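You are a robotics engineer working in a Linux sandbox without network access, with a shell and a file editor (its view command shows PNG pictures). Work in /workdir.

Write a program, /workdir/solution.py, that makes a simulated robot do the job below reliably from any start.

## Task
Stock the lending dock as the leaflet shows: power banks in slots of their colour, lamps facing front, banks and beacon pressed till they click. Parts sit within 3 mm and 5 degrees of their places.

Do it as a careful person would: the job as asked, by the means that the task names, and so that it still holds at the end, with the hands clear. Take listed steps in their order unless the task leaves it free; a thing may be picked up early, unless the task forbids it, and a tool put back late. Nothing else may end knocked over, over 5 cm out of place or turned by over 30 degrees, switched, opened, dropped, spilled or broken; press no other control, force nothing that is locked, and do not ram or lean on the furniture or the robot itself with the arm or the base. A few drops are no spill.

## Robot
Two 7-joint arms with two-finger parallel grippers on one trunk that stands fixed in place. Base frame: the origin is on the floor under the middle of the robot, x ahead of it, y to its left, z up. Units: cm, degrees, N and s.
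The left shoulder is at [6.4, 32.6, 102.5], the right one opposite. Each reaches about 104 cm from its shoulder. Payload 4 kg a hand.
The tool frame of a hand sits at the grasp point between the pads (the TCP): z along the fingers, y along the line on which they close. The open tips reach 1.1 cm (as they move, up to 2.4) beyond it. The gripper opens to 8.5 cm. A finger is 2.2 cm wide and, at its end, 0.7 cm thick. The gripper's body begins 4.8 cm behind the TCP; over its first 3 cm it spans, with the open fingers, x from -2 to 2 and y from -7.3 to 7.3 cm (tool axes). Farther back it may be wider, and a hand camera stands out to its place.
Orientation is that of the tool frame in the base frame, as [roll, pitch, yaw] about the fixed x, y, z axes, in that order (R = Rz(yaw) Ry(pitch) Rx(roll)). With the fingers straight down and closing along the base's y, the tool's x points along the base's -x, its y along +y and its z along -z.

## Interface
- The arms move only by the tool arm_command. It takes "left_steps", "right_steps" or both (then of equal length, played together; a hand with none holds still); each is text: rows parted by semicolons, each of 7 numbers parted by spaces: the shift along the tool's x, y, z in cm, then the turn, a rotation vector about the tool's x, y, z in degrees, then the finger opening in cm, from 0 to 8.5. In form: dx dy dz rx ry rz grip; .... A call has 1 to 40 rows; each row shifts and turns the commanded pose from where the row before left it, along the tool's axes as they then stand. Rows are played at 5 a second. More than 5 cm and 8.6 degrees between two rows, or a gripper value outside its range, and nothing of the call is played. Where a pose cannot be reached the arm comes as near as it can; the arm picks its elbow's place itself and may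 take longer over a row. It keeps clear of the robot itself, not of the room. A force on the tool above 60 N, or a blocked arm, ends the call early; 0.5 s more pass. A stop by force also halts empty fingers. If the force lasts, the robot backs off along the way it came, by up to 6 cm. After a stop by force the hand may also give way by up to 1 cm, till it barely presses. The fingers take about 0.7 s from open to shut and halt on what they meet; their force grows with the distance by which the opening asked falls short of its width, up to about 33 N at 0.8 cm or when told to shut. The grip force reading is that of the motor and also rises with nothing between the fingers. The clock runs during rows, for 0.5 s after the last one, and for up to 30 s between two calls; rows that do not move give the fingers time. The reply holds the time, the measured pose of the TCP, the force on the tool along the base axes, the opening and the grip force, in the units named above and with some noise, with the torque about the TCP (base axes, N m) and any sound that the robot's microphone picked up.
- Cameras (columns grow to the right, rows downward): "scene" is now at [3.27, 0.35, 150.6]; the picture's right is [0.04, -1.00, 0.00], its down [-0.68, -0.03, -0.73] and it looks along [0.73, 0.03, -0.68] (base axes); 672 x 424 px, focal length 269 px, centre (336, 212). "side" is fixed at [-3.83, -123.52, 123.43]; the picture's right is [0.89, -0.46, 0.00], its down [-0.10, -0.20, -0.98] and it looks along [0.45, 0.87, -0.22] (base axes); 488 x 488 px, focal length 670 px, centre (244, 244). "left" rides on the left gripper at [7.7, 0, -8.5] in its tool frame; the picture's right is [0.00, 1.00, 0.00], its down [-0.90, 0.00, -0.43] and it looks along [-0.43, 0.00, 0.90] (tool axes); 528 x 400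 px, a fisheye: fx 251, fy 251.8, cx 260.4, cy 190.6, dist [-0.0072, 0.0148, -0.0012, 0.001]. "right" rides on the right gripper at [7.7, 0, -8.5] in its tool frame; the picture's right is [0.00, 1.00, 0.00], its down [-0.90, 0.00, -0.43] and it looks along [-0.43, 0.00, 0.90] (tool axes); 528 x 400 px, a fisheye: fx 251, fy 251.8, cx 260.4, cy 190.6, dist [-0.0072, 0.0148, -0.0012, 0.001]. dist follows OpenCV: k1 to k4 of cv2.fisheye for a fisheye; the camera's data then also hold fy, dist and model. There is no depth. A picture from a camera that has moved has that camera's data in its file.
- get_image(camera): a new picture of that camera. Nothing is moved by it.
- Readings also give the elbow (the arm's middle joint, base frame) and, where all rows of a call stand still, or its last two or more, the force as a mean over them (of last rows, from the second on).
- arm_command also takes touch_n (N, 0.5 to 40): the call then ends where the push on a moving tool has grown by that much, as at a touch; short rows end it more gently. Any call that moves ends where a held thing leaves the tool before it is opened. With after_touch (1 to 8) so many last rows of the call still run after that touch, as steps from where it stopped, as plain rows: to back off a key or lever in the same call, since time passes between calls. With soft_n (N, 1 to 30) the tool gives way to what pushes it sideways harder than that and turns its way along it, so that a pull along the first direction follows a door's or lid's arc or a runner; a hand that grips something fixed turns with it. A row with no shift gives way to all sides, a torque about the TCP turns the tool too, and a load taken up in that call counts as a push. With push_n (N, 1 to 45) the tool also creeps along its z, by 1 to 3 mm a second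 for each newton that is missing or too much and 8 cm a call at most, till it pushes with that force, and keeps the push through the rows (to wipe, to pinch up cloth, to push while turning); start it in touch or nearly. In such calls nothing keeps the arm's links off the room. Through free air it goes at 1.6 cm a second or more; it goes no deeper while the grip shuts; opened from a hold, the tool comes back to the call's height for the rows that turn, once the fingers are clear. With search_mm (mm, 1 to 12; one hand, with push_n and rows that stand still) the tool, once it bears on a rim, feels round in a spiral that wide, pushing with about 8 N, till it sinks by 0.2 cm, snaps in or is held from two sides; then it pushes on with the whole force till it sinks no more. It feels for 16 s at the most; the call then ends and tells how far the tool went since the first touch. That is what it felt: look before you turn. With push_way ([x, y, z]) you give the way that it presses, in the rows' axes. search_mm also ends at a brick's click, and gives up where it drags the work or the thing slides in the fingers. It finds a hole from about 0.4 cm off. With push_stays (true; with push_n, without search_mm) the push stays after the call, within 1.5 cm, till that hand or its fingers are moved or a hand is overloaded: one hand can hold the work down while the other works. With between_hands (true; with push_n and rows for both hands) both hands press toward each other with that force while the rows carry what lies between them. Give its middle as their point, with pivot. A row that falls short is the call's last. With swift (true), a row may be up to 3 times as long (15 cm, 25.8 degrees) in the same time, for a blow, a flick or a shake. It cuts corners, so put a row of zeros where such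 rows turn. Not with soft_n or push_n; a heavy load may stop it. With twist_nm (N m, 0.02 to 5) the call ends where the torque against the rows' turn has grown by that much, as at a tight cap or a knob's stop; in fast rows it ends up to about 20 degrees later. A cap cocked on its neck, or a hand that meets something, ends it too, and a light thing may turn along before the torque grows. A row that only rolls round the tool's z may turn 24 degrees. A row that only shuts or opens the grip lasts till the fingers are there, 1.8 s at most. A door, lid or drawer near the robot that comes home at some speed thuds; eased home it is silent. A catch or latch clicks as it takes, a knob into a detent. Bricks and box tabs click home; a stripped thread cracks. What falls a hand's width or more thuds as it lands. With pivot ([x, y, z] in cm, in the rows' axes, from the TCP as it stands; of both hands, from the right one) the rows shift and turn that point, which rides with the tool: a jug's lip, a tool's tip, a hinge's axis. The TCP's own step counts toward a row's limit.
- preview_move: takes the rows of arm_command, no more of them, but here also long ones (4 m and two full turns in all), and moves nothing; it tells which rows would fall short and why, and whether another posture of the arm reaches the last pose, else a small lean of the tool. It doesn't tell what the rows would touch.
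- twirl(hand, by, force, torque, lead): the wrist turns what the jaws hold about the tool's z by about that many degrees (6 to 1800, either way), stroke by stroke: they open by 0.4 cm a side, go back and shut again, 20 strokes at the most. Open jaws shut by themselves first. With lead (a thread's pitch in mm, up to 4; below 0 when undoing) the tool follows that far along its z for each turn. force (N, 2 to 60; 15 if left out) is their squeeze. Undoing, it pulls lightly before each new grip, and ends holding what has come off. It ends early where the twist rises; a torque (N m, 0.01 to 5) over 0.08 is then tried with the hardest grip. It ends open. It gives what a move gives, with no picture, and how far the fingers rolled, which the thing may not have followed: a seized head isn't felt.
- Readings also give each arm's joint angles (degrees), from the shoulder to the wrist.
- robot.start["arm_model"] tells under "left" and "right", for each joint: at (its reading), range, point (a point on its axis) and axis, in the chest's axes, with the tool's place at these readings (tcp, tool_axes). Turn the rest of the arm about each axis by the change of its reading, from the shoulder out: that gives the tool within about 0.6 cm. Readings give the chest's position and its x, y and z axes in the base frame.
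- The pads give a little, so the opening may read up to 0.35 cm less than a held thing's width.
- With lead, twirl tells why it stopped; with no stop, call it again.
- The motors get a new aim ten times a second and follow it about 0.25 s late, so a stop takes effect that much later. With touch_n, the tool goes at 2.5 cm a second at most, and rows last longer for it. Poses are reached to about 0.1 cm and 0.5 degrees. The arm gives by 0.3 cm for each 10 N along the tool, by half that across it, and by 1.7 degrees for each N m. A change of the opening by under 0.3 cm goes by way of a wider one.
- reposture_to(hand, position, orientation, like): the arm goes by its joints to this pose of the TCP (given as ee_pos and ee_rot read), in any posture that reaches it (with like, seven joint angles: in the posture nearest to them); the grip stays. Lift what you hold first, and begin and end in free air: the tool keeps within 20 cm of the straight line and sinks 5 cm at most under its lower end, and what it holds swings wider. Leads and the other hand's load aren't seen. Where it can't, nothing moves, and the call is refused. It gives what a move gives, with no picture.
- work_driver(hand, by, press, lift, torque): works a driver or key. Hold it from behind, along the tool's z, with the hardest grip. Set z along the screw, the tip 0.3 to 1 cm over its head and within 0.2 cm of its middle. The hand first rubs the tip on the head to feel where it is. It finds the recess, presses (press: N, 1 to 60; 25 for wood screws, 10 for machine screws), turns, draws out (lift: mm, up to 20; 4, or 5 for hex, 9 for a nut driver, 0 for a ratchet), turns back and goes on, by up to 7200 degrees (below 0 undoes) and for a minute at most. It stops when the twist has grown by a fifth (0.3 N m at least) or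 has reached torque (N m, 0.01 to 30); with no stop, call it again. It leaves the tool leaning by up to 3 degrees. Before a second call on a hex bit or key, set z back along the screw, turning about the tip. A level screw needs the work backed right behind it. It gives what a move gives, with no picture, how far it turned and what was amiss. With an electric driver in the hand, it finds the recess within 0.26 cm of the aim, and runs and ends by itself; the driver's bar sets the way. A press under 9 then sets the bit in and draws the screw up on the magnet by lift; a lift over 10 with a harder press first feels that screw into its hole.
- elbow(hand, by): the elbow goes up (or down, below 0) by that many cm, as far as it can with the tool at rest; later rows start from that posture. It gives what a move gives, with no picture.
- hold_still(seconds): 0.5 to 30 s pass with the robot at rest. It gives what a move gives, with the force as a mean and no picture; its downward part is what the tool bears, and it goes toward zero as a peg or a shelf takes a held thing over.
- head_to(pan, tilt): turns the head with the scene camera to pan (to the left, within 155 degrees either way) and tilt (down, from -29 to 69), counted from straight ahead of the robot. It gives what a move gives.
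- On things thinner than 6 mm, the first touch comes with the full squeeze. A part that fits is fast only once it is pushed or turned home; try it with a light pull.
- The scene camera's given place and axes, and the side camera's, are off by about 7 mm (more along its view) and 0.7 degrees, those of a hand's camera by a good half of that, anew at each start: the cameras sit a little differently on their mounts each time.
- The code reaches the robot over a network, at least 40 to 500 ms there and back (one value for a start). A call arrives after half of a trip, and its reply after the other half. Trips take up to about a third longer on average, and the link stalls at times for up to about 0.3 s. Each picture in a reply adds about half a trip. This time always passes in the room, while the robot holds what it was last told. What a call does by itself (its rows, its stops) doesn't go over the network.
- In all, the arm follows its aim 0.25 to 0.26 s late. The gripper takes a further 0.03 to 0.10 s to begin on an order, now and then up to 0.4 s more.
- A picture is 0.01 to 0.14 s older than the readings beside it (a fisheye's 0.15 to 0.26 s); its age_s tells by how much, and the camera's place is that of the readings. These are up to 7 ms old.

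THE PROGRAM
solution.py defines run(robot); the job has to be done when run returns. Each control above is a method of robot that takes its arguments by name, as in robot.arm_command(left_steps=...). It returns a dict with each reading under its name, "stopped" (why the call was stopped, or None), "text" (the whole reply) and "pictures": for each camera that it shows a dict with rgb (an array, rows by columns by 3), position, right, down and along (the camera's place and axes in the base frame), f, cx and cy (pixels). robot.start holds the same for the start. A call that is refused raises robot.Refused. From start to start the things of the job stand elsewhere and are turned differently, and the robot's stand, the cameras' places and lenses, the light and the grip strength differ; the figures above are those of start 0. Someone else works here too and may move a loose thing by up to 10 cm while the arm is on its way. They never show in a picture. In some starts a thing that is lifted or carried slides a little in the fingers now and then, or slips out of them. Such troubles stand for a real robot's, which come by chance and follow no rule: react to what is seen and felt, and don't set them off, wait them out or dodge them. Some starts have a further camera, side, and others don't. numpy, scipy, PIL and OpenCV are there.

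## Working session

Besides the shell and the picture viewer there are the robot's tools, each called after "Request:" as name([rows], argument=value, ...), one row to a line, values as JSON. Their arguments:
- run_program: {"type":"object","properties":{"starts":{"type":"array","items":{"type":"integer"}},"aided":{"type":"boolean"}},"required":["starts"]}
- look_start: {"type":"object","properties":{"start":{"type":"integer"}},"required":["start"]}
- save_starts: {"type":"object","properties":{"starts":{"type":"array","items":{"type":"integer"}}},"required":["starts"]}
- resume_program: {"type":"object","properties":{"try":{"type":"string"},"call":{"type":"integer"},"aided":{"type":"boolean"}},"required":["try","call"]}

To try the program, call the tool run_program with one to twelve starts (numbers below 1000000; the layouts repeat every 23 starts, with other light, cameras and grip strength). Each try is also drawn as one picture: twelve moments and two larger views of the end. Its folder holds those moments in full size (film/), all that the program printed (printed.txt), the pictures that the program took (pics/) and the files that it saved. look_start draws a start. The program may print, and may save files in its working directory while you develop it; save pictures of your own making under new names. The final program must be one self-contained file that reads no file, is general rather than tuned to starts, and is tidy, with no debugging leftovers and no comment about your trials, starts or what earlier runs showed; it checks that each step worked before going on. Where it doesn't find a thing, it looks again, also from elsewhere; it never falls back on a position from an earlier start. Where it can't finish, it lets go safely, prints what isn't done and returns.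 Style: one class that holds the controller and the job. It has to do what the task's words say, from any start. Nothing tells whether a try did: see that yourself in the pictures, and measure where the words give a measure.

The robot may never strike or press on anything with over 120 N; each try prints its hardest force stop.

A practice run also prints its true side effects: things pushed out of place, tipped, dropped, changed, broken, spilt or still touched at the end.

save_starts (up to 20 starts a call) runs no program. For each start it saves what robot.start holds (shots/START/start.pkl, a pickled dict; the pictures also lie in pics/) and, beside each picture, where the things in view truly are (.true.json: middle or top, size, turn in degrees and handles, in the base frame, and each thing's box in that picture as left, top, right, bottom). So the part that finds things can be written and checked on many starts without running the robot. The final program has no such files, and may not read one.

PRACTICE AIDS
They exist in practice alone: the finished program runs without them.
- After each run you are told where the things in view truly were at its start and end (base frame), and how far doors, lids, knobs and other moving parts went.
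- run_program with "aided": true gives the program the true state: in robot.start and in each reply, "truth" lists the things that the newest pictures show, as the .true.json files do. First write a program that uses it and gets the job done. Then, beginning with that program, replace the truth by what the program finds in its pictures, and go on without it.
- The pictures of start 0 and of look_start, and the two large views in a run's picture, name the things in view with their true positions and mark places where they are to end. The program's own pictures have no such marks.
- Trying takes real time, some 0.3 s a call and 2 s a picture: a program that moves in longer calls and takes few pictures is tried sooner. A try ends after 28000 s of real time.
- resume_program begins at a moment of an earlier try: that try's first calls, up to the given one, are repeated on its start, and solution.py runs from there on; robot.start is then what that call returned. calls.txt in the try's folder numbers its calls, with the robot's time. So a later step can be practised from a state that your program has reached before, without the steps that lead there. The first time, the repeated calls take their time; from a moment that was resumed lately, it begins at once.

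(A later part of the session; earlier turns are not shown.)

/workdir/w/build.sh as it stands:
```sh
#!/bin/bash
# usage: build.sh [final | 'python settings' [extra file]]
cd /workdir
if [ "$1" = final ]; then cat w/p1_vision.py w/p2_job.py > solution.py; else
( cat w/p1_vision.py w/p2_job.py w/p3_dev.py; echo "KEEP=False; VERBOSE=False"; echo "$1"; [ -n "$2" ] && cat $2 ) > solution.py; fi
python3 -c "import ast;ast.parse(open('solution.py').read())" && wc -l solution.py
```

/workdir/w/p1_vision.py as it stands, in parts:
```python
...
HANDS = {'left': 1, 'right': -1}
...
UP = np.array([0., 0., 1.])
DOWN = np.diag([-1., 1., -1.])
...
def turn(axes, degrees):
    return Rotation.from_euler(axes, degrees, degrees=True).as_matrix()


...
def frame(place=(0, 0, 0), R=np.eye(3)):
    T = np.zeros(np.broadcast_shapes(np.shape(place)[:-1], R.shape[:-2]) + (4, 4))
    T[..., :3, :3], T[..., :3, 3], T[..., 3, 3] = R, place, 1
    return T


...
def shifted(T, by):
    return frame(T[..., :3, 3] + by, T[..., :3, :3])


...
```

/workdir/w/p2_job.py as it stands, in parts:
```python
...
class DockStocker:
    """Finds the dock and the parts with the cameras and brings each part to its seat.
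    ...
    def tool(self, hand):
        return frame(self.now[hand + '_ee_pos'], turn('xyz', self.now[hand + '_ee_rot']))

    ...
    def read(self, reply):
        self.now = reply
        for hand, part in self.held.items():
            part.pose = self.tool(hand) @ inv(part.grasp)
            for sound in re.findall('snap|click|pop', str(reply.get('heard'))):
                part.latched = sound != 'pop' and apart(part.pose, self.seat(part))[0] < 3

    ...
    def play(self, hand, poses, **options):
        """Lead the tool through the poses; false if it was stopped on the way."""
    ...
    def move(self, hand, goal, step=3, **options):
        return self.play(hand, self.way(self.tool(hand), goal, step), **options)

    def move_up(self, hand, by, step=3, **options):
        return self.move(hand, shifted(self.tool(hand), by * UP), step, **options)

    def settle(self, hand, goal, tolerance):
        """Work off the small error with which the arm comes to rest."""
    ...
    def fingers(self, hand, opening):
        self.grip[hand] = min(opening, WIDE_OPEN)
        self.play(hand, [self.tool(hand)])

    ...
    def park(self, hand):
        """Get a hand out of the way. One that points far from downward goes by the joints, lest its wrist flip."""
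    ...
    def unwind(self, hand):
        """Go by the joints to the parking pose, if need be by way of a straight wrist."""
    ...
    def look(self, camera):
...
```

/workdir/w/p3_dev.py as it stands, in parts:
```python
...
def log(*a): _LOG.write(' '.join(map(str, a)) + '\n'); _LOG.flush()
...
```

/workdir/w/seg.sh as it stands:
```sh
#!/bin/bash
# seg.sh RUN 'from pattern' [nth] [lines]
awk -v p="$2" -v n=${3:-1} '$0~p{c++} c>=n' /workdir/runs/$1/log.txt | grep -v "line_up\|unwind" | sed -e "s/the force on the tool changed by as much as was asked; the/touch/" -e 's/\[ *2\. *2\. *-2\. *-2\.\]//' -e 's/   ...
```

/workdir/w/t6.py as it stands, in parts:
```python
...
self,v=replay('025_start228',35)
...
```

Request:
run_program(starts=[215,218,251,207], aided=true)

```text
start 215: the program ran to its end; ended at 525 s after 242 calls; force stops 0; side effects: none; picture: runs/030_start215/film.png
truly, at the start (base frame, cm): dock sign middle [62.2, 32.1, 80.3], turned -57.0 degrees; red power bank middle [56.8, -25.1, 80.2], turned -74.0 degrees; teal power bank middle [57.2, 28.9, 80.2], turned -57.0 degrees; yellow power bank middle [47.6, 22.7, 80.2], turned 123.0 degrees; yellow power bank middle [62.2, -23.6, 80.2], turned -74.0 degrees; red power bank middle [52.4, 25.8, 80.2], turned -57.0 degrees; teal power bank middle [51.3, -26.6, 80.2], turned 106.0 degrees; ready beacon middle [45.5, -28.2, 78.5], turned -74.0 degrees; lending dock middle [55.5, 0.0, 77.5], turned -90.0 degrees; returns rack middle [54.0, -25.9, 75.6], turned -74.0 degrees; returns rack middle [54.8, 27.3, 75.6], turned -57.0 degrees
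truly, at the end (base frame, cm): dock sign middle [61.5, 1.9, 84.2], turned -90.0 degrees; red power bank middle [55.7, 0.0, 80.8], turned -90.0 degrees; teal power bank middle [50.3, 0.0, 80.8], turned -90.0 degrees; yellow power bank middle [55.7, 8.0, 80.8], turned -90.0 degrees; yellow power bank middle [50.3, -8.0, 80.8], turned -90.0 degrees; red power bank middle [50.3, 8.0, 80.8], turned -90.0 degrees; teal power bank middle [55.7, -8.0, 80.8], turned -90.0 degrees; ready beacon middle [61.3, -9.5, 82.3], turned -91.0 degrees; returns rack middle [54.8, 27.3, 75.6], turned -57.0 degrees; returns rack middle [54.0, -25.9, 75.6], turned -74.0 degrees
The dock is stocked.

start 218: the program ran to its end; ended at 465 s after 236 calls; force stops 0; side effects: none; picture: runs/030_start218/film.png
truly, at the start (base frame, cm): dock sign middle [65.3, 14.5, 80.3], turned -90.0 degrees; red power bank middle [60.6, -33.3, 80.2], turned -92.0 degrees; teal power bank middle [59.4, 14.5, 80.2], turned -90.0 degrees; yellow power bank middle [48.0, 14.6, 80.2], turned 90.0 degrees; yellow power bank middle [66.1, -33.5, 80.2], turned -92.0 degrees; red power bank middle [53.7, 14.6, 80.2], turned -90.0 degrees; teal power bank middle [54.9, -33.1, 80.2], turned 88.0 degrees; ready beacon middle [48.9, -32.8, 78.5], turned -92.0 degrees; returns rack middle [56.5, 14.5, 75.6], turned -90.0 degrees; lending dock middle [55.5, -10.0, 77.5], turned -90.0 degrees; returns rack middle [57.7, -33.2, 75.6], turned -92.0 degrees
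truly, at the end (base frame, cm): dock sign middle [61.5, -8.0, 84.2], turned -90.0 degrees; red power bank middle [55.7, -10.0, 80.8], turned -90.0 degrees; teal power bank middle [50.3, -10.0, 80.8], turned -90.0 degrees; yellow power bank middle [55.7, -2.0, 80.8], turned -90.0 degrees; yellow power bank middle [50.3, -18.0, 80.8], turned -90.0 degrees; red power bank middle [50.3, -2.0, 80.8], turned -90.0 degrees; teal power bank middle [55.7, -18.0, 80.8], turned -90.0 degrees; ready beacon middle [61.3, -19.5, 82.3], turned -90.0 degrees; returns rack middle [57.7, -33.2, 75.6], turned -92.0 degrees; returns rack middle [56.5, 14.5, 75.6], turned -90.0 degrees; lending dock middle [55.5, -10.0, 77.5], turned -90.0 degrees
The dock is stocked.

start 251: the program ran to its end; ended at 488 s after 253 calls; force stops 0; side effects: none; picture: runs/030_start251/film.png
truly, at the start (base frame, cm): dock sign middle [71.5, 20.2, 80.3], turned -63.0 degrees; red power bank middle [71.5, -35.7, 80.2], turned -60.0 degrees; teal power bank middle [66.3, 17.5, 80.2], turned -63.0 degrees; yellow power bank middle [56.1, 12.3, 80.2], turned 117.0 degrees; yellow power bank middle [76.3, -32.9, 80.2], turned -60.0 degrees; red power bank middle [61.2, 14.9, 80.2], turned -63.0 degrees; teal power bank middle [66.6, -38.6, 80.2], turned 120.0 degrees; ready beacon middle [61.4, -41.6, 78.5], turned -60.0 degrees; returns rack middle [69.0, -37.2, 75.6], turned -60.0 degrees; lending dock middle [70.5, -10.0, 77.5], turned -90.0 degrees
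truly, at the end (base frame, cm): dock sign middle [76.5, -8.0, 84.2], turned -90.0 degrees; red power bank middle [70.7, -10.0, 80.8], turned -90.0 degrees; teal power bank middle [65.3, -10.0, 80.8], turned -90.0 degrees; yellow power bank middle [70.7, -2.0, 80.8], turned -90.0 degrees; yellow power bank middle [65.3, -18.0, 80.8], turned -90.0 degrees; red power bank middle [65.3, -2.0, 80.8], turned -90.0 degrees; teal power bank middle [70.7, -18.0, 80.8], turned -90.0 degrees; ready beacon middle [76.3, -19.5, 82.3], turned -90.0 degrees; returns rack middle [69.0, -37.2, 75.6], turned -60.0 degrees; returns rack middle [63.6, 16.1, 75.6], turned -63.0 degrees
The dock is stocked.

start 207: the program ran to its end; ended at 599 s after 271 calls; force stops 0; side effects: none; picture: runs/030_start207/film.png
truly, at the start (base frame, cm): dock sign middle [72.3, 32.5, 80.3], turned -97.0 degrees; red power bank middle [72.2, -20.8, 80.2], turned -83.0 degrees; teal power bank middle [66.5, 33.2, 80.2], turned -97.0 degrees; yellow power bank middle [55.1, 34.6, 80.2], turned 83.0 degrees; yellow power bank middle [77.8, -20.1, 80.2], turned -83.0 degrees; red power bank middle [60.8, 33.9, 80.2], turned -97.0 degrees; teal power bank middle [66.5, -21.5, 80.2], turned 97.0 degrees; ready beacon middle [60.6, -22.2, 78.5], turned -83.0 degrees; returns rack middle [63.6, 33.6, 75.6], turned -97.0 degrees; returns rack middle [69.3, -21.1, 75.6], turned -83.0 degrees; lending dock middle [65.5, 5.0, 77.5], turned -90.0 degrees
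truly, at the end (base frame, cm): dock sign middle [71.3, 7.0, 84.2], turned -90.0 degrees; red power bank middle [65.7, 5.0, 80.8], turned -90.0 degrees; teal power bank middle [60.3, 5.0, 80.8], turned -90.0 degrees; yellow power bank middle [65.7, 13.0, 80.8], turned -90.0 degrees; yellow power bank middle [60.3, -3.0, 80.8], turned -90.0 degrees; red power bank middle [60.3, 13.0, 80.8], turned -90.0 degrees; teal power bank middle [65.7, -3.0, 80.8], turned -90.0 degrees; ready beacon middle [71.3, -4.5, 82.3], turned -89.0 degrees; returns rack middle [63.6, 33.6, 75.6], turned -97.0 degrees; returns rack middle [69.3, -21.1, 75.6], turned -83.0 degrees
The dock is stocked.
```

```bash
cd /workdir; for s in 215 218 251 207; do echo == $s; grep "^B\|PRINT\|REFUSED\|NO ROUTE" runs/030_start$s/log.txt | sed 's/  */ /g' | cut -c1-150; done
```

```text
== 215
B 1 3.6 reposture_to [45.5, -28.2, 78.5] -74.0 0 right [179.9, 0.0, -180.0] 8.51
B 183 402.9 arm_command pick/close_on/fingers [45.6, -28.2, 78.5] -74.0 0 right [179.9, -0.2, 16.3] 2.39
B 184 405.5 arm_command carry [45.6, -28.2, 82.5] -74.0 0 right [179.9, -0.2, 16.3] 2.39
B 186 410.1 arm_command carry/line_up [61.4, -9.6, 93.8] -91.0 1 right [179.9, 0.4, 0.1] 2.39
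B 187 414.1 arm_command carry/line_up [61.5, -9.5, 86.0] -91.0 0 right [179.9, -0.1, -0.4] 2.39
B 196 431.4 arm_command carry/insert [61.3, -9.4, 84.1] -91.0 0 right [179.9, 0.0, 0.1] 2.39
B 197 432.6 arm_command carry/insert/settle [61.4, -9.4, 84.1] -91.0 0 right [179.9, -0.1, 0.1] 2.39
B 198 433.6 arm_command carry/insert/settle [61.3, -9.5, 84.1] -91.0 1 right [-179.6, -0.1, 0.1] 2.39
B 200 435.7 arm_command carry/insert/settle [61.4, -9.6, 84.1] -91.0 0 right [179.9, -0.1, 0.1] 2.39
B 201 436.9 arm_command carry/insert/settle [61.4, -9.4, 84.2] -91.0 0 right [179.9, -0.1, 0.1] 2.39
B 202 437.9 arm_command carry/insert/settle [61.4, -9.5, 84.1] -91.0 1 right [-179.6, 0.0, -0.4] 2.39
B 203 439.8 arm_command carry/insert [61.3, -9.5, 82.9] -91.0 0 right [-179.9, 0.0, -0.2] 2.39
B 204 441.7 arm_command carry/insert/press_home [61.3, -9.5, 82.3] -91.0 0 right [-179.8, -0.1, -0.2] 2.39
PRINT The dock is stocked.
== 218
B 1 2.8 reposture_to [48.9, -32.8, 78.5] -92.0 0 right [-180.0, 0.1, 180.0] 8.53
B 185 359.6 arm_command pick/close_on/fingers [48.9, -32.9, 78.5] -92.0 0 right [-180.0, -0.3, -2.4] 2.41
B 186 361.9 arm_command carry [48.9, -32.8, 82.4] -92.0 0 right [-179.9, -0.3, -2.5] 2.41
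B 188 365.2 arm_command carry/line_up [61.2, -19.4, 96.7] -90.0 0 right [180.0, 0.0, 0.0] 2.41
B 189 370.1 arm_command carry/line_up [61.3, -19.5, 85.9] -90.0 0 right [180.0, 0.1, 0.0] 2.41
B 192 379.9 arm_command carry/line_up [61.3, -19.5, 86.0] -90.0 0 left [-160.5, 48.6, 161.0] 8.54
B 198 386.5 arm_command carry/insert [61.3, -19.5, 83.9] -90.0 0 right [180.0, 0.0, 0.0] 2.41
B 199 388.1 arm_command carry/insert [61.3, -19.5, 82.7] -90.0 0 right [180.0, 0.0, 0.0] 2.41
B 200 389.7 arm_command carry/insert/press_home [61.3, -19.5, 82.3] -90.0 0 right [180.0, 0.0, 0.0] 2.41
PRINT The dock is stocked.
== 251
B 1 12.6 reposture_to [61.4, -41.6, 78.5] -60.0 0 right [-180.0, 0.1, 180.0] 8.52
B 196 387.5 arm_command pick/close_on/fingers [61.4, -41.7, 78.5] -60.0 0 right [179.9, -9.9, 29.8] 2.39
B 197 389.8 arm_command carry [61.4, -41.7, 82.5] -60.0 0 right [179.9, -9.9, 29.8] 2.39
B 199 393.9 arm_command carry/line_up [76.3, -19.6, 93.9] -90.0 0 right [-179.9, -10.2, 0.2] 2.39
B 200 397.8 arm_command carry/line_up [76.2, -19.5, 85.8] -90.0 0 right [180.0, -10.2, -0.2] 2.39
B 201 None get_image carry/line_up [76.2, -19.5, 85.9] -90.0 0 right None None
B 208 407.9 arm_command carry/insert [76.3, -19.4, 84.0] -90.0 0 right [180.0, -9.6, -0.2] 2.39
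B 209 409.0 arm_command carry/insert/settle [76.4, -19.5, 84.2] -90.0 0 right [-179.9, -9.9, 0.1] 2.39
B 210 409.8 arm_command carry/insert/settle [76.2, -19.4, 84.1] -90.0 0 right [180.0, -9.9, 0.2] 2.39
B 211 410.7 arm_command carry/insert/settle [76.4, -19.4, 84.1] -90.0 0 right [180.0, -9.9, 0.1] 2.39
B 212 412.3 arm_command carry/insert [76.3, -19.5, 82.9] -90.0 0 right [179.9, -9.9, 0.1] 2.39
B 213 414.1 arm_command carry/insert/press_home [76.3, -19.5, 82.3] -90.0 0 right [-180.0, -9.9, 0.1] 2.39
PRINT The dock is stocked.
== 207
B 1 4.3 reposture_to [60.6, -22.2, 78.5] -83.0 0 right [-180.0, 0.0, -180.0] 8.53
B 223 498.1 arm_command carry [60.5, -22.2, 82.5] -83.0 0 right [-179.8, -10.0, 6.6] 2.44
B 225 502.2 arm_command carry/line_up [71.3, -4.3, 93.8] -90.0 1 right [179.7, -9.9, -0.1] 2.44
B 226 506.2 arm_command carry/line_up [71.3, -4.4, 85.8] -90.0 1 right [-179.9, -10.3, -0.2] 2.44
B 234 517.0 arm_command carry/insert [71.3, -4.4, 83.9] -90.0 1 right [-179.9, -9.8, 0.1] 2.44
B 235 518.6 arm_command carry/insert [71.2, -4.3, 83.7] -90.0 1 right [-179.9, -9.8, 0.2] 2.44
B 236 524.5 arm_command carry/insert [71.3, -4.5, 82.3] -89.0 2 right [-179.5, -10.1, 0.0] 2.42
PRINT The dock is stocked.
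```

```bash
cd /workdir; cat > w/x_beacon2.py <<'EOF'
# harness: does the beacon turn when it is pinched at various angles?
def _run(self):
    for hand in HANDS:
        self.unwind(hand); self.park(hand)
    self.read(self.robot.head_to(pan=0, tilt=50)); self.look('scene')
    T = lambda: [t for t in self.now['truth'] if 'beacon' in t['name']][0]
    hand = 'right'; self.play(hand, [self.tool(hand)]); t = T(); place = np.array(t['centre'], float)
    self.grip[hand] = 4
    at = lambda yaw: frame(place + 1.76 * UP, turn('z', yaw + 90 + 180) @ DOWN)
    self.move(hand, shifted(at(t['yaw']), 20 * UP)); self.move(hand, shifted(at(t['yaw']), 6 * UP)); self.look(hand)
    for off in (0, 0, 2, 4, 6, 8, 10, 12, 14, 16, 18, 20, 22, 0, -2, -4, 0, 0):
        y0 = T()['yaw']; goal = at(y0 + off)
        self.move(hand, goal, 2); self.settle(hand, goal, .05); self.fingers(hand, 0); y1 = T()['yaw']; o1 = self.now[hand + '_opening']
        self.move_up(hand, 4, 1.5); y2 = T()['yaw']
        self.move(hand, shifted(self.tool(hand), (-8, 0, 3))); self.move(hand, shifted(goal, 4 * UP)); self.read(self.robot.hold_still(seconds=8)); y3 = T()['yaw']; o3 = self.now[hand + '_opening']; z3 = T()['centre'][2] - self.tool(hand)[2, 3]
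        self.settle(hand, shifted(goal, 4 * UP), .05); self.move(hand, shifted(goal, .1 * UP), 1, touch_n=5); y4 = T()['yaw']
        self.fingers(hand, 4); self.play(hand, [self.tool(hand)] * 3); y5 = T()['yaw']
        log('K', off, y0, y1, y2, y3, y4, y5, o1, o3, round(z3, 2), T()['centre'], T()['tilt'])
        if T()['tilt'] > 10 or T()['centre'][2] > place[2] + .3: break
    self.move_up(hand, 10)
DockStocker.run = _run
EOF
w/build.sh "KEEP=False" w/x_beacon2.py
```

```text
1415 solution.py
```

Request:
run_program(starts=[215,218], aided=true)

```text
start 215: the program ran to its end; ended at 537 s after 267 calls; force stops 0; side effects: none; picture: runs/031_start215/film.png
truly, at the start (base frame, cm): dock sign middle [62.2, 32.1, 80.3], turned -57.0 degrees; red power bank middle [56.8, -25.1, 80.2], turned -74.0 degrees; teal power bank middle [57.2, 28.9, 80.2], turned -57.0 degrees; yellow power bank middle [47.6, 22.7, 80.2], turned 123.0 degrees; yellow power bank middle [62.2, -23.6, 80.2], turned -74.0 degrees; red power bank middle [52.4, 25.8, 80.2], turned -57.0 degrees; teal power bank middle [51.3, -26.6, 80.2], turned 106.0 degrees; ready beacon middle [45.5, -28.2, 78.5], turned -74.0 degrees; lending dock middle [55.5, 0.0, 77.5], turned -90.0 degrees; returns rack middle [54.0, -25.9, 75.6], turned -74.0 degrees; returns rack middle [54.8, 27.3, 75.6], turned -57.0 degrees
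truly, at the end (base frame, cm): dock sign middle [62.2, 32.1, 80.3], turned -57.0 degrees; red power bank middle [56.8, -25.1, 80.2], turned -74.0 degrees; teal power bank middle [57.2, 28.9, 80.2], turned -57.0 degrees; yellow power bank middle [47.6, 22.7, 80.2], turned 123.0 degrees; yellow power bank middle [62.2, -23.6, 80.2], turned -74.0 degrees; red power bank middle [52.4, 25.8, 80.2], turned -57.0 degrees; teal power bank middle [51.3, -26.6, 80.2], turned 106.0 degrees; ready beacon middle [37.9, -28.2, 76.7], turned -86.0 degrees; returns rack middle [54.0, -25.9, 75.6], turned -74.0 degrees; lending dock middle [55.5, 0.0, 77.5], turned -90.0 degrees; returns rack middle [54.8, 27.3, 75.6], turned -57.0 degrees

start 218: the program ran to its end; ended at 461 s after 260 calls; force stops 0; side effects: none; picture: runs/031_start218/film.png
truly, at the start (base frame, cm): dock sign middle [65.3, 14.5, 80.3], turned -90.0 degrees; red power bank middle [60.6, -33.3, 80.2], turned -92.0 degrees; teal power bank middle [59.4, 14.5, 80.2], turned -90.0 degrees; yellow power bank middle [48.0, 14.6, 80.2], turned 90.0 degrees; yellow power bank middle [66.1, -33.5, 80.2], turned -92.0 degrees; red power bank middle [53.7, 14.6, 80.2], turned -90.0 degrees; teal power bank middle [54.9, -33.1, 80.2], turned 88.0 degrees; ready beacon middle [48.9, -32.8, 78.5], turned -92.0 degrees; returns rack middle [56.5, 14.5, 75.6], turned -90.0 degrees; lending dock middle [55.5, -10.0, 77.5], turned -90.0 degrees; returns rack middle [57.7, -33.2, 75.6], turned -92.0 degrees
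truly, at the end (base frame, cm): dock sign middle [65.3, 14.5, 80.3], turned -90.0 degrees; red power bank middle [60.6, -33.3, 80.2], turned -92.0 degrees; teal power bank middle [59.4, 14.5, 80.2], turned -90.0 degrees; yellow power bank middle [48.0, 14.6, 80.2], turned 90.0 degrees; yellow power bank middle [66.1, -33.5, 80.2], turned -92.0 degrees; red power bank middle [53.7, 14.6, 80.2], turned -90.0 degrees; teal power bank middle [54.9, -33.1, 80.2], turned 88.0 degrees; ready beacon middle [43.6, -32.9, 76.7], turned -90.0 degrees; returns rack middle [57.7, -33.2, 75.6], turned -92.0 degrees; lending dock middle [55.5, -10.0, 77.5], turned -90.0 degrees; returns rack middle [56.5, 14.5, 75.6], turned -90.0 degrees
```

```bash
cd /workdir; for s in 215 218; do echo == $s; grep "^K\|Error" runs/031_start$s/log.txt | sed 's/  */ /g' | cut -c1-150; done
```

```text
== 215
K 0 -74.0 -74.0 -74.0 -86.0 -86.0 -86.0 2.39 0.0 -10.57 [37.9, -28.2, 76.7] 0
K 0 -86.0 -86.0 -86.0 -86.0 -86.0 -86.0 0.0 0.0 -7.49 [37.9, -28.2, 76.7] 0
K 2 -86.0 -86.0 -86.0 -86.0 -86.0 -86.0 0.0 0.0 -7.55 [37.9, -28.2, 76.7] 0
K 4 -86.0 -86.0 -86.0 -86.0 -86.0 -86.0 0.0 0.0 -7.57 [37.9, -28.2, 76.7] 0
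K 6 -86.0 -86.0 -86.0 -86.0 -86.0 -86.0 0.0 0.0 -7.54 [37.9, -28.2, 76.7] 0
K 8 -86.0 -86.0 -86.0 -86.0 -86.0 -86.0 0.01 0.01 -7.58 [37.9, -28.2, 76.7] 0
K 10 -86.0 -86.0 -86.0 -86.0 -86.0 -86.0 0.02 0.02 -7.56 [37.9, -28.2, 76.7] 0
K 12 -86.0 -86.0 -86.0 -86.0 -86.0 -86.0 0.0 0.0 -7.44 [37.9, -28.2, 76.7] 0
K 14 -86.0 -86.0 -86.0 -86.0 -86.0 -86.0 0.0 0.0 -7.47 [37.9, -28.2, 76.7] 0
K 16 -86.0 -86.0 -86.0 -86.0 -86.0 -86.0 0.0 0.0 -7.52 [37.9, -28.2, 76.7] 0
K 18 -86.0 -86.0 -86.0 -86.0 -86.0 -86.0 0.0 0.0 -7.43 [37.9, -28.2, 76.7] 0
K 20 -86.0 -86.0 -86.0 -86.0 -86.0 -86.0 0.01 0.01 -7.54 [37.9, -28.2, 76.7] 0
K 22 -86.0 -86.0 -86.0 -86.0 -86.0 -86.0 0.03 0.03 -7.52 [37.9, -28.2, 76.7] 0
K 0 -86.0 -86.0 -86.0 -86.0 -86.0 -86.0 0.0 0.0 -7.47 [37.9, -28.2, 76.7] 0
K -2 -86.0 -86.0 -86.0 -86.0 -86.0 -86.0 0.0 0.0 -7.58 [37.9, -28.2, 76.7] 0
K -4 -86.0 -86.0 -86.0 -86.0 -86.0 -86.0 0.0 0.0 -7.61 [37.9, -28.2, 76.7] 0
K 0 -86.0 -86.0 -86.0 -86.0 -86.0 -86.0 0.01 0.01 -7.6 [37.9, -28.2, 76.7] 0
K 0 -86.0 -86.0 -86.0 -86.0 -86.0 -86.0 0.01 0.01 -7.55 [37.9, -28.2, 76.7] 0
== 218
K 0 -92.0 -92.0 -92.0 -92.0 -92.0 -92.0 2.43 2.43 -1.77 [48.9, -32.8, 78.5] 0
K 0 -92.0 -92.0 -92.0 -93.0 -93.0 -93.0 2.39 2.39 -1.76 [48.9, -32.8, 78.5] 0
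K 2 -93.0 -93.0 -93.0 -92.0 -92.0 -93.0 2.39 2.39 -1.77 [49.0, -32.8, 78.5] 0
K 4 -93.0 -93.0 -93.0 -93.0 -92.0 -93.0 2.4 2.4 -1.77 [48.9, -32.8, 78.5] 0
K 6 -93.0 -93.0 -93.0 -93.0 -92.0 -93.0 2.42 2.42 -1.77 [48.9, -32.8, 78.5] 0
K 8 -93.0 -93.0 -93.0 -93.0 -93.0 -94.0 2.45 2.45 -1.72 [48.9, -32.8, 78.5] 0
K 10 -94.0 -94.0 -94.0 -94.0 -94.0 -94.0 2.35 2.35 -1.79 [48.8, -32.8, 78.5] 0
K 12 -94.0 -94.0 -94.0 -94.0 -94.0 -93.0 2.37 2.37 -1.85 [48.8, -32.8, 78.5] 0
K 14 -93.0 -93.0 -92.0 -90.0 -90.0 -90.0 2.4 0.0 -7.52 [43.6, -32.9, 76.7] 0
K 16 -90.0 -90.0 -90.0 -90.0 -90.0 -90.0 0.02 0.02 -7.51 [43.6, -32.9, 76.7] 0
K 18 -90.0 -90.0 -90.0 -90.0 -90.0 -90.0 0.03 0.03 -7.5 [43.6, -32.9, 76.7] 0
K 20 -90.0 -90.0 -90.0 -90.0 -90.0 -90.0 0.0 0.0 -7.63 [43.6, -32.9, 76.7] 0
K 22 -90.0 -90.0 -90.0 -90.0 -90.0 -90.0 0.0 0.0 -7.58 [43.6, -32.9, 76.7] 0
K 0 -90.0 -90.0 -90.0 -90.0 -90.0 -90.0 0.0 0.0 -7.58 [43.6, -32.9, 76.7] 0
K -2 -90.0 -90.0 -90.0 -90.0 -90.0 -90.0 0.02 0.02 -7.48 [43.6, -32.9, 76.7] 0
K -4 -90.0 -90.0 -90.0 -90.0 -90.0 -90.0 0.0 0.0 -7.38 [43.6, -32.9, 76.7] 0
K 0 -90.0 -90.0 -90.0 -90.0 -90.0 -90.0 0.0 0.0 -7.5 [43.6, -32.9, 76.7] 0
K 0 -90.0 -90.0 -90.0 -90.0 -90.0 -90.0 0.0 0.0 -7.55 [43.6, -32.9, 76.7] 0
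```

```bash
cd /workdir; cat w/x_drop.py; w/build.sh "KEEP=True; VERBOSE=False; DROP=range(8); SEED=1; FRACTION=(0,1)" w/x_drop.py
```

```text
_line_up = DockStocker.line_up
def line_up(self, hand, part, seat, thorough):
    k = [p is part for p in self.parts].index(True)
    if k in DROP and not getattr(part, 'dropped', False):
        part.dropped = True
        rnd = np.random.default_rng(int(abs(self.robot.start['left_ee_pos'][0]) * 100) + k + SEED)
        poses = self.route(hand, shifted(seat, (self.depth(part) + 2.2) * UP) @ part.grasp)
        f = rnd.uniform(*FRACTION)
        self.play(hand, [*self.way(self.tool(hand), poses[0], 3), *poses[1:max(1, int(f * len(poses)))]])
        log('DROPPING', part.name, round(f, 2), P6(part.pose))
        held, self.held = self.held, {}
        self.fingers(hand, part.width + .8); self.play(hand, [self.tool(hand)] * 3); self.held = held
        self.fingers(hand, 0)
    return _line_up(self, hand, part, seat, thorough)
DockStocker.line_up = line_up
1410 solution.py
```

Request:
run_program(starts=[7,14,1,19], aided=true)

```text
start 7: the program ran to its end; ended at 1575 s after 676 calls; force stops 0; side effects: none; picture: runs/032_start7/film.png
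truly, at the start (base frame, cm): dock sign middle [69.9, 32.2, 80.3], turned -71.0 degrees; red power bank middle [59.9, -25.1, 80.2], turned -105.0 degrees; teal power bank middle [64.3, 30.3, 80.2], turned -71.0 degrees; yellow power bank middle [53.5, 26.6, 80.2], turned 109.0 degrees; yellow power bank middle [65.3, -26.5, 80.2], turned -105.0 degrees; red power bank middle [58.9, 28.5, 80.2], turned -71.0 degrees; teal power bank middle [54.4, -23.6, 80.2], turned 75.0 degrees; ready beacon middle [48.6, -22.1, 78.5], turned -105.0 degrees; returns rack middle [57.1, -24.3, 75.6], turned -105.0 degrees; returns rack middle [61.6, 29.4, 75.6], turned -71.0 degrees; lending dock middle [60.5, 0.0, 77.5], turned -90.0 degrees
truly, at the end (base frame, cm): dock sign middle [66.5, 2.0, 84.2], turned -90.0 degrees; red power bank middle [60.7, 0.0, 80.8], turned -90.0 degrees; teal power bank middle [55.3, 0.0, 80.8], turned -90.0 degrees; yellow power bank middle [60.7, 8.0, 80.8], turned -91.0 degrees; yellow power bank middle [55.3, -8.0, 80.8], turned -90.0 degrees; red power bank middle [55.3, 8.0, 80.8], turned -90.0 degrees; teal power bank middle [60.7, -8.0, 80.8], turned -90.0 degrees; ready beacon middle [66.3, -9.5, 82.3], turned -9.0 degrees; returns rack middle [57.1, -24.3, 75.6], turned -105.0 degrees; returns rack middle [61.6, 29.5, 75.6], turned -72.0 degrees
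teal: it is not in the fingers
red: it is not in the fingers
yellow: it is not in the fingers
yellow: it had to be pushed to where it can be grasped
yellow: it is not in the fingers
teal: it is not in the fingers
red: it is not in the fingers
beacon: it is not in the fingers
beacon: it had to be pushed to where it can be grasped
beacon: the hands find no way to pass it
sign: it is not in the fingers
The dock is stocked.

start 14: the program ran to its end; ended at 3175 s after 1376 calls; force stops 0; side effects: dock bank1 on the floor; dock bank2 was dropped, not set down; dock bank1 was dropped, not set down; picture: runs/032_start14/film.png
truly, at the start (base frame, cm): dock sign middle [73.4, 18.3, 80.3], turned -121.0 degrees; red power bank middle [74.0, -34.0, 80.2], turned -121.0 degrees; teal power bank middle [68.4, 21.3, 80.2], turned -121.0 degrees; yellow power bank middle [58.6, 27.2, 80.2], turned 59.0 degrees; yellow power bank middle [78.8, -36.9, 80.2], turned -121.0 degrees; red power bank middle [63.5, 24.3, 80.2], turned -121.0 degrees; teal power bank middle [69.2, -31.1, 80.2], turned 59.0 degrees; ready beacon middle [64.0, -28.0, 78.5], turned -121.0 degrees; returns rack middle [71.6, -32.6, 75.6], turned -121.0 degrees; returns rack middle [65.9, 22.8, 75.6], turned -121.0 degrees; lending dock middle [65.5, -5.0, 77.5], turned -90.0 degrees
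truly, at the end (base frame, cm): dock sign middle [71.6, -3.0, 84.2], turned -90.0 degrees; red power bank middle [60.6, -5.5, 81.8], turned -96.0 degrees; teal power bank middle [-3.5, -29.0, 0.8], turned -66.0 degrees; yellow power bank middle [65.7, 3.0, 80.8], turned -90.0 degrees; yellow power bank middle [81.3, -26.5, 76.9], turned -177.0 degrees; red power bank middle [60.3, 3.0, 80.8], turned -90.0 degrees; teal power bank middle [78.1, -26.0, 74.8], turned -129.0 degrees; ready beacon middle [71.3, -14.5, 82.3], turned -92.0 degrees; returns rack middle [71.6, -32.6, 75.6], turned -121.0 degrees; returns rack middle [65.9, 22.8, 75.6], turned -121.0 degrees
teal: it is not in the fingers
teal: no hand can get at it
teal: no hand can get at it
teal: no hand can get at it
teal: no hand can get at it
teal: no hand can get at it
teal: no hand can get at it
teal: no hand can get at it
red: it is not in the fingers
red: the fingers met something on the way to it
red: the right hand finds no free way
red: the fingers met something on the way to it
red: the right hand finds no free way
red: the fingers met something on the way to it
red: the fingers met something on the way to it
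red: the right hand finds no free way
yellow: it is not in the fingers
yellow: it is not in the fingers
yellow: no hand can get at it
yellow: no hand can get at it
yellow: no hand can get at it
yellow: no hand can get at it
yellow: no hand can get at it
yellow: no hand can get at it
yellow: no hand can get at it
teal: it is not in the fingers
teal: it does not go into its seat
teal: it does not go into its seat
teal: it does not go into its seat
teal: it does not go into its seat
teal: it does not go into its seat
teal: it does not go into its seat
teal: it does not go into its seat
red: it is not in the fingers
beacon: it is not in the fingers
sign: it is not in the fingers
Not in the dock: teal, red, yellow, teal

start 1: the program ran to its end; ended at 1407 s after 630 calls; force stops 0; side effects: none; picture: runs/032_start1/film.png
truly, at the start (base frame, cm): dock sign middle [64.6, 16.1, 80.3], turned -108.0 degrees; red power bank middle [57.7, -36.4, 80.2], turned -96.0 degrees; teal power bank middle [59.0, 17.9, 80.2], turned -108.0 degrees; yellow power bank middle [48.1, 21.4, 80.2], turned 72.0 degrees; yellow power bank middle [63.3, -37.0, 80.2], turned -96.0 degrees; red power bank middle [53.5, 19.7, 80.2], turned -108.0 degrees; teal power bank middle [52.0, -35.8, 80.2], turned 84.0 degrees; ready beacon middle [46.1, -35.2, 78.5], turned -96.0 degrees; returns rack middle [54.8, -36.1, 75.6], turned -96.0 degrees; lending dock middle [60.5, -10.0, 77.5], turned -90.0 degrees; returns rack middle [56.2, 18.8, 75.6], turned -108.0 degrees
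truly, at the end (base frame, cm): dock sign middle [66.5, -8.0, 84.2], turned -90.0 degrees; red power bank middle [60.7, -10.0, 80.8], turned -90.0 degrees; teal power bank middle [55.3, -10.0, 80.8], turned -90.0 degrees; yellow power bank middle [60.7, -2.0, 80.8], turned -90.0 degrees; yellow power bank middle [55.3, -18.0, 80.8], turned -89.0 degrees; red power bank middle [55.3, -2.0, 80.8], turned -90.0 degrees; teal power bank middle [60.7, -18.0, 80.8], turned -90.0 degrees; ready beacon middle [66.3, -19.5, 82.3], turned -93.0 degrees; returns rack middle [54.8, -36.1, 75.6], turned -96.0 degrees; returns rack middle [56.2, 18.8, 75.6], turned -108.0 degrees
teal: it is not in the fingers
red: it is not in the fingers
yellow: it is not in the fingers
yellow: it is not in the fingers
yellow: it is not in the fingers
yellow: it is not in the fingers
teal: it is not in the fingers
red: it is not in the fingers
beacon: it is not in the fingers
sign: it is not in the fingers
The dock is stocked.

start 19: the program ran to its end; ended at 1982 s after 788 calls; force stops 0; side effects: dock bank4 was dropped, not set down; dock bank2 was dropped, not set down; dock bank5 was dropped, not set down; dock bank1 was dropped, not set down; picture: runs/032_start19/film.png
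truly, at the start (base frame, cm): dock sign middle [77.0, 30.9, 80.3], turned -106.0 degrees; red power bank middle [63.6, -18.8, 80.2], turned -81.0 degrees; teal power bank middle [71.3, 32.5, 80.2], turned -106.0 degrees; yellow power bank middle [60.4, 35.6, 80.2], turned 74.0 degrees; yellow power bank middle [69.1, -17.9, 80.2], turned -81.0 degrees; red power bank middle [65.8, 34.0, 80.2], turned -106.0 degrees; teal power bank middle [57.9, -19.7, 80.2], turned 99.0 degrees; ready beacon middle [52.0, -20.6, 78.5], turned -81.0 degrees; returns rack middle [60.7, -19.2, 75.6], turned -81.0 degrees; lending dock middle [60.5, 5.0, 77.5], turned -90.0 degrees; returns rack middle [68.5, 33.3, 75.6], turned -106.0 degrees
truly, at the end (base frame, cm): dock sign middle [66.5, 6.9, 84.2], turned -90.0 degrees; red power bank middle [60.7, 5.0, 80.8], turned -90.0 degrees; teal power bank middle [55.3, 5.0, 80.8], turned -90.0 degrees; yellow power bank middle [60.7, 13.0, 80.8], turned -90.0 degrees; yellow power bank middle [55.3, -3.0, 80.8], turned -90.0 degrees; red power bank middle [55.3, 13.0, 80.8], turned -90.0 degrees; teal power bank middle [60.7, -3.0, 80.8], turned -90.0 degrees; ready beacon middle [66.3, -4.5, 82.3], turned 27.0 degrees; returns rack middle [68.4, 33.2, 75.6], turned -107.0 degrees; returns rack middle [60.7, -19.2, 75.6], turned -81.0 degrees
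teal: it is not in the fingers
red: it is not in the fingers
yellow: it is not in the fingers
yellow: it is not in the fingers
teal: it is not in the fingers
teal: it is not in the fingers
teal: it had to be pushed to where it can be grasped
red: it is not in the fingers
beacon: it is not in the fingers
sign: it is not in the fingers
sign: it is not in the fingers
sign: it had to be pushed to where it can be grasped
The dock is stocked.
```

```bash
cd /workdir; w/seg.sh 032_start14 'DROPPING teal' 1 14 220; echo ...; w/seg.sh 032_start14 'DROPPING red' 1 30 220
```

```text
DROPPING teal 0.64 [ 66.73 -18.71 90.55 0.11 0.27 45.9 ]
PRINT teal: it is not in the fingers
[13s] 167.7 search(0.8s) teal [ 68.18 -22.94 84.45 -97.26 24.19 113.56] [ 1. 0. -0. -0.] err [-9.92 3.06 9.65] yaw -174.6 tilt 79.8/90 [-0.97/0.0 0.79/0.86]
[14r][15r][16r] 200.7 search(3.4s) teal [ 78.1 -26.12 74.83 31.3 86.11 -29.88] [19. -0. -7. -1.] err [-0. -0.12 0.03] yaw -0.1 tilt 90.2/90 [-0.78/0.18 0.93/0.9]
[17r][18r][19r] 239.3 search(3.4s) teal [ 78.12 -26.06 74.76 29.48 87.35 -31.79] [25. -0. -8. 0.] err [ 0.02 -0.06 -0.04] yaw -0.0 tilt 90.6/90 [-0.72/0.18 0.94/0.81]
 239.3 plan_pick(4.1s) NO GRASP
PRINT teal: no hand can get at it
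[20s] 239.3 search(0.9s) teal [ 77.06 -25.89 75.96 -32.01 -83.42 -29.27] [ 0. -0. -0. -0.] err [-1.04 0.11 1.16] yaw -0.4 tilt 88.1/90 [-0.96/0.0 0.96/0.85]
[21r][22r][23r] 289.4 search(2.7s) teal [ 78.09 -26.05 74.83 29.42 86.89 -31.89] [22. -0. -7. -0.] err [-0.01 -0.05 0.03] yaw -0.1 tilt 90.2/90 [-0.68/0.22 0.91/0.93]
 289.4 plan_pick(4.1s) NO GRASP
PRINT teal: no hand can get at it
[24s] 289.4 search(0.6s) teal [ 71.57 -24.14 81.18 -100.48 29.57 112.71] [ 0. 0. -0. -0.] err [-6.53 1.86 6.38] yaw -175.1 tilt 83.1/90 [-0.96/0.0 0.89/0.88]
[25r][26r][27r] 337.4 search(3.6s) teal [ 78.09 -26.08 74.81 30.97 86.23 -30.21] [20. -0. -7. -0.] err [-0.01 -0.08 0.01] yaw -0.1 tilt 90.2/90 [-0.78/0.11 0.96/0.92]
 337.4 plan_pick(3.9s) NO GRASP
...
DROPPING red 0.94 [66.17 -6.34 94.42 0.2 0.3 -1.48]
PRINT red: it is not in the fingers
[48s] 657.0 search(0.4s) red [ 58.09 -5.12 84.33 0.01 0.01 176.47] err [-2.51 0.38 2.53] yaw -177.5 tilt 0.0/90 [0.55/0.91]
[49r][50r][51r] 691.1 search(3.9s) red [ 60.56 -5.54 81.86 -4.77 -89.95 -5.16] [ 0. -9. 0. -9.] err [-0.04 -0.04 0.06] yaw -0.3 tilt 90.0/90 [-0.25/0.22 0.78/0.91]
 691.1 plan_pick(1.0s) red right at [ 0. -0.21 6.55] z [ 0. 0.09 -1. ] cam [ 0. -1. -0.09] w 1.7
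[52r] 718.5 confirm(0.0s) red True 0.95 [ 0. -9. 0. -9.] err [ 0.03 -0.06 0.04] yaw -0.3 tilt 90.2/90
 ! 250 722.1 right ['stopped in row 2 (right hand): touch '] [54.84, -1.78, 81.84] [-1.8, -1.1, 0.3] 3.29
PRINT red: the fingers met something on the way to it
[53s] 735.9 search(0.8s) red [ 56.92 -4.98 85.69 121.45 0.91 121.68] [ 0. -1. -0. -1.] err [-3.68 0.52 3.89] yaw -179.3 tilt 89.6/90 [-0.03/0.71 0.54/0.92]
[54r][55r][56r] 770.6 search(3.8s) red [ 60.58 -5.53 81.85 -5.33 -90.06 -4.72] [ 1. -9. 0. -9.] err [-0.02 -0.03 0.05] yaw -0.4 tilt 90.2/90 [-0.53/0.2 0.8/0.9]
 770.6 plan_pick(1.6s) red right at [ 0. -0.25 7.09] z [ 0. 0.09 -1. ] cam [ 0. -1. -0.09] w 1.7
 PREVIEW right hand would fall short: row 19, 20, 21, 22, 23 (row 19: joint 4 at its end (1 is at the shoulder); short by 1.4 cm and 16.0 degrees; another posture of the arm reaches the last pose)
 PREVIEW right hand would fall short: row 11, 12, 13, 14, 15, 16, 17 (row 11: joint 4 at its end (1 is at the shoulder); short by 3.1 cm and 8.0 degrees; another posture of the arm reaches the last pose)
 770.6 route(1.0s) DROPP NO ROUTE right from [ 42. -42.1 104.18 -127.29 127.07 0. ] to [ 54.02 -11.97 81.88 -68.8 70.01 -70.67]
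 PREVIEW right hand would fall short: row 19, 20, 21, 22, 23 (row 19: joint 4 at its end (1 is at the shoulder); short by 1.3 cm and 15.0 degrees; another posture of the arm reaches the last pose)
 PREVIEW right hand would fall short: row 11, 12, 13, 14, 15, 16, 17 (row 11: joint 4 at its end (1 is at the shoulder); short by 3.1 cm and 8.0 degrees; another posture of the arm reaches the last pose)
 781.9 route(1.0s) DROPP NO ROUTE right from [ 42.03 -42.05 104.03 -127.45 127.01 0.11] to [ 54.02 -11.97 81.88 -68.8 70.01 -70.67]
PRINT red: the right hand finds no free way
[57s] 781.9 search(0.8s) red [ 55.52 -4.7 86.59 -2.8 -4.45 -173.79] [ 2. 2. -2. -1.] err [-5.08 0.8 4.79] yaw -167.8 tilt 3.5/90 [-0.04/0.73 0.55/0.74]
[58r][59r][60r] 818.0 search(3.8s) red [ 60.58 -5.53 81.85 -5.24 -90.06 -4.92] [ 1. -9. 0. -9.] err [-0.02 -0.03 0.05] yaw -0.5 tilt 90.2/90 [-0.52/0.22 0.79/0.89]
 818.0 plan_pick(3.0s) red right at [-0.2 0. 6.51] z [ 0.09 0. -1. ] cam [1. 0. 0.09] w 6.0
[61r] 837.9 confirm(0.1s) red True 0.97 [ 1. -9. 0. -9.] err [-0.03 0.01 -0.04] yaw -0.3 tilt 90.0/90
 ! 296 841.0 right ['right hand out of reach, approached as far as the arm can: row 1 (row 1: joint 6, 7 at its'] [54.21, -4.59, 86.08] [0.4, 0.4, 0.4] 7.51
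PRINT red: the fingers met something on the way to it
[62s] 851.1 search(0.9s) red [ 58.64 -5.24 83.65 118.79 -0.28 124.26] [ 0. -1. -0. -0.] err [-1.96 0.26 1.85] yaw -180.0 tilt 87.1/90 [-0.04/0.73 0.58/0.92]
[63r][64r][65r] 886.1 search(3.8s) red [ 60.58 -5.53 81.85 -5.27 -90.05 -4.89] [ 1. -9. 0. -9.] err [-0.02 -0.03 0.05] yaw -0.5 tilt 90.2/90 [-0.19/0.25 0.79/0.92]
 886.1 plan_pick(1.6s) red right at [ 0. -0.25 7.09] z [ 0. 0.09 -1. ] cam [ 0. -1. -0.09] w 1.7
 PREVIEW right hand would fall short: row 20, 21, 22 (row 20: joint 4 at its end (1 is at the shoulder); short by 1.4 cm and 16.0 degrees; another posture of the arm reaches the last pose)
 PREVIEW right hand would fall short: row 12, 13, 14 (row 12: joint 4 at its end (1 is at the shoulder); short by 1.8 cm and 5.0 degrees; another posture of the arm reaches the last pose)
 886.1 route(1.0s) DROPP NO ROUTE right from [ 41.97 -41.91 104.1 126.96 -127.4 0.44] to [ 54.17 -11.95 81.87 -68.66 70.14 -70.61]
```

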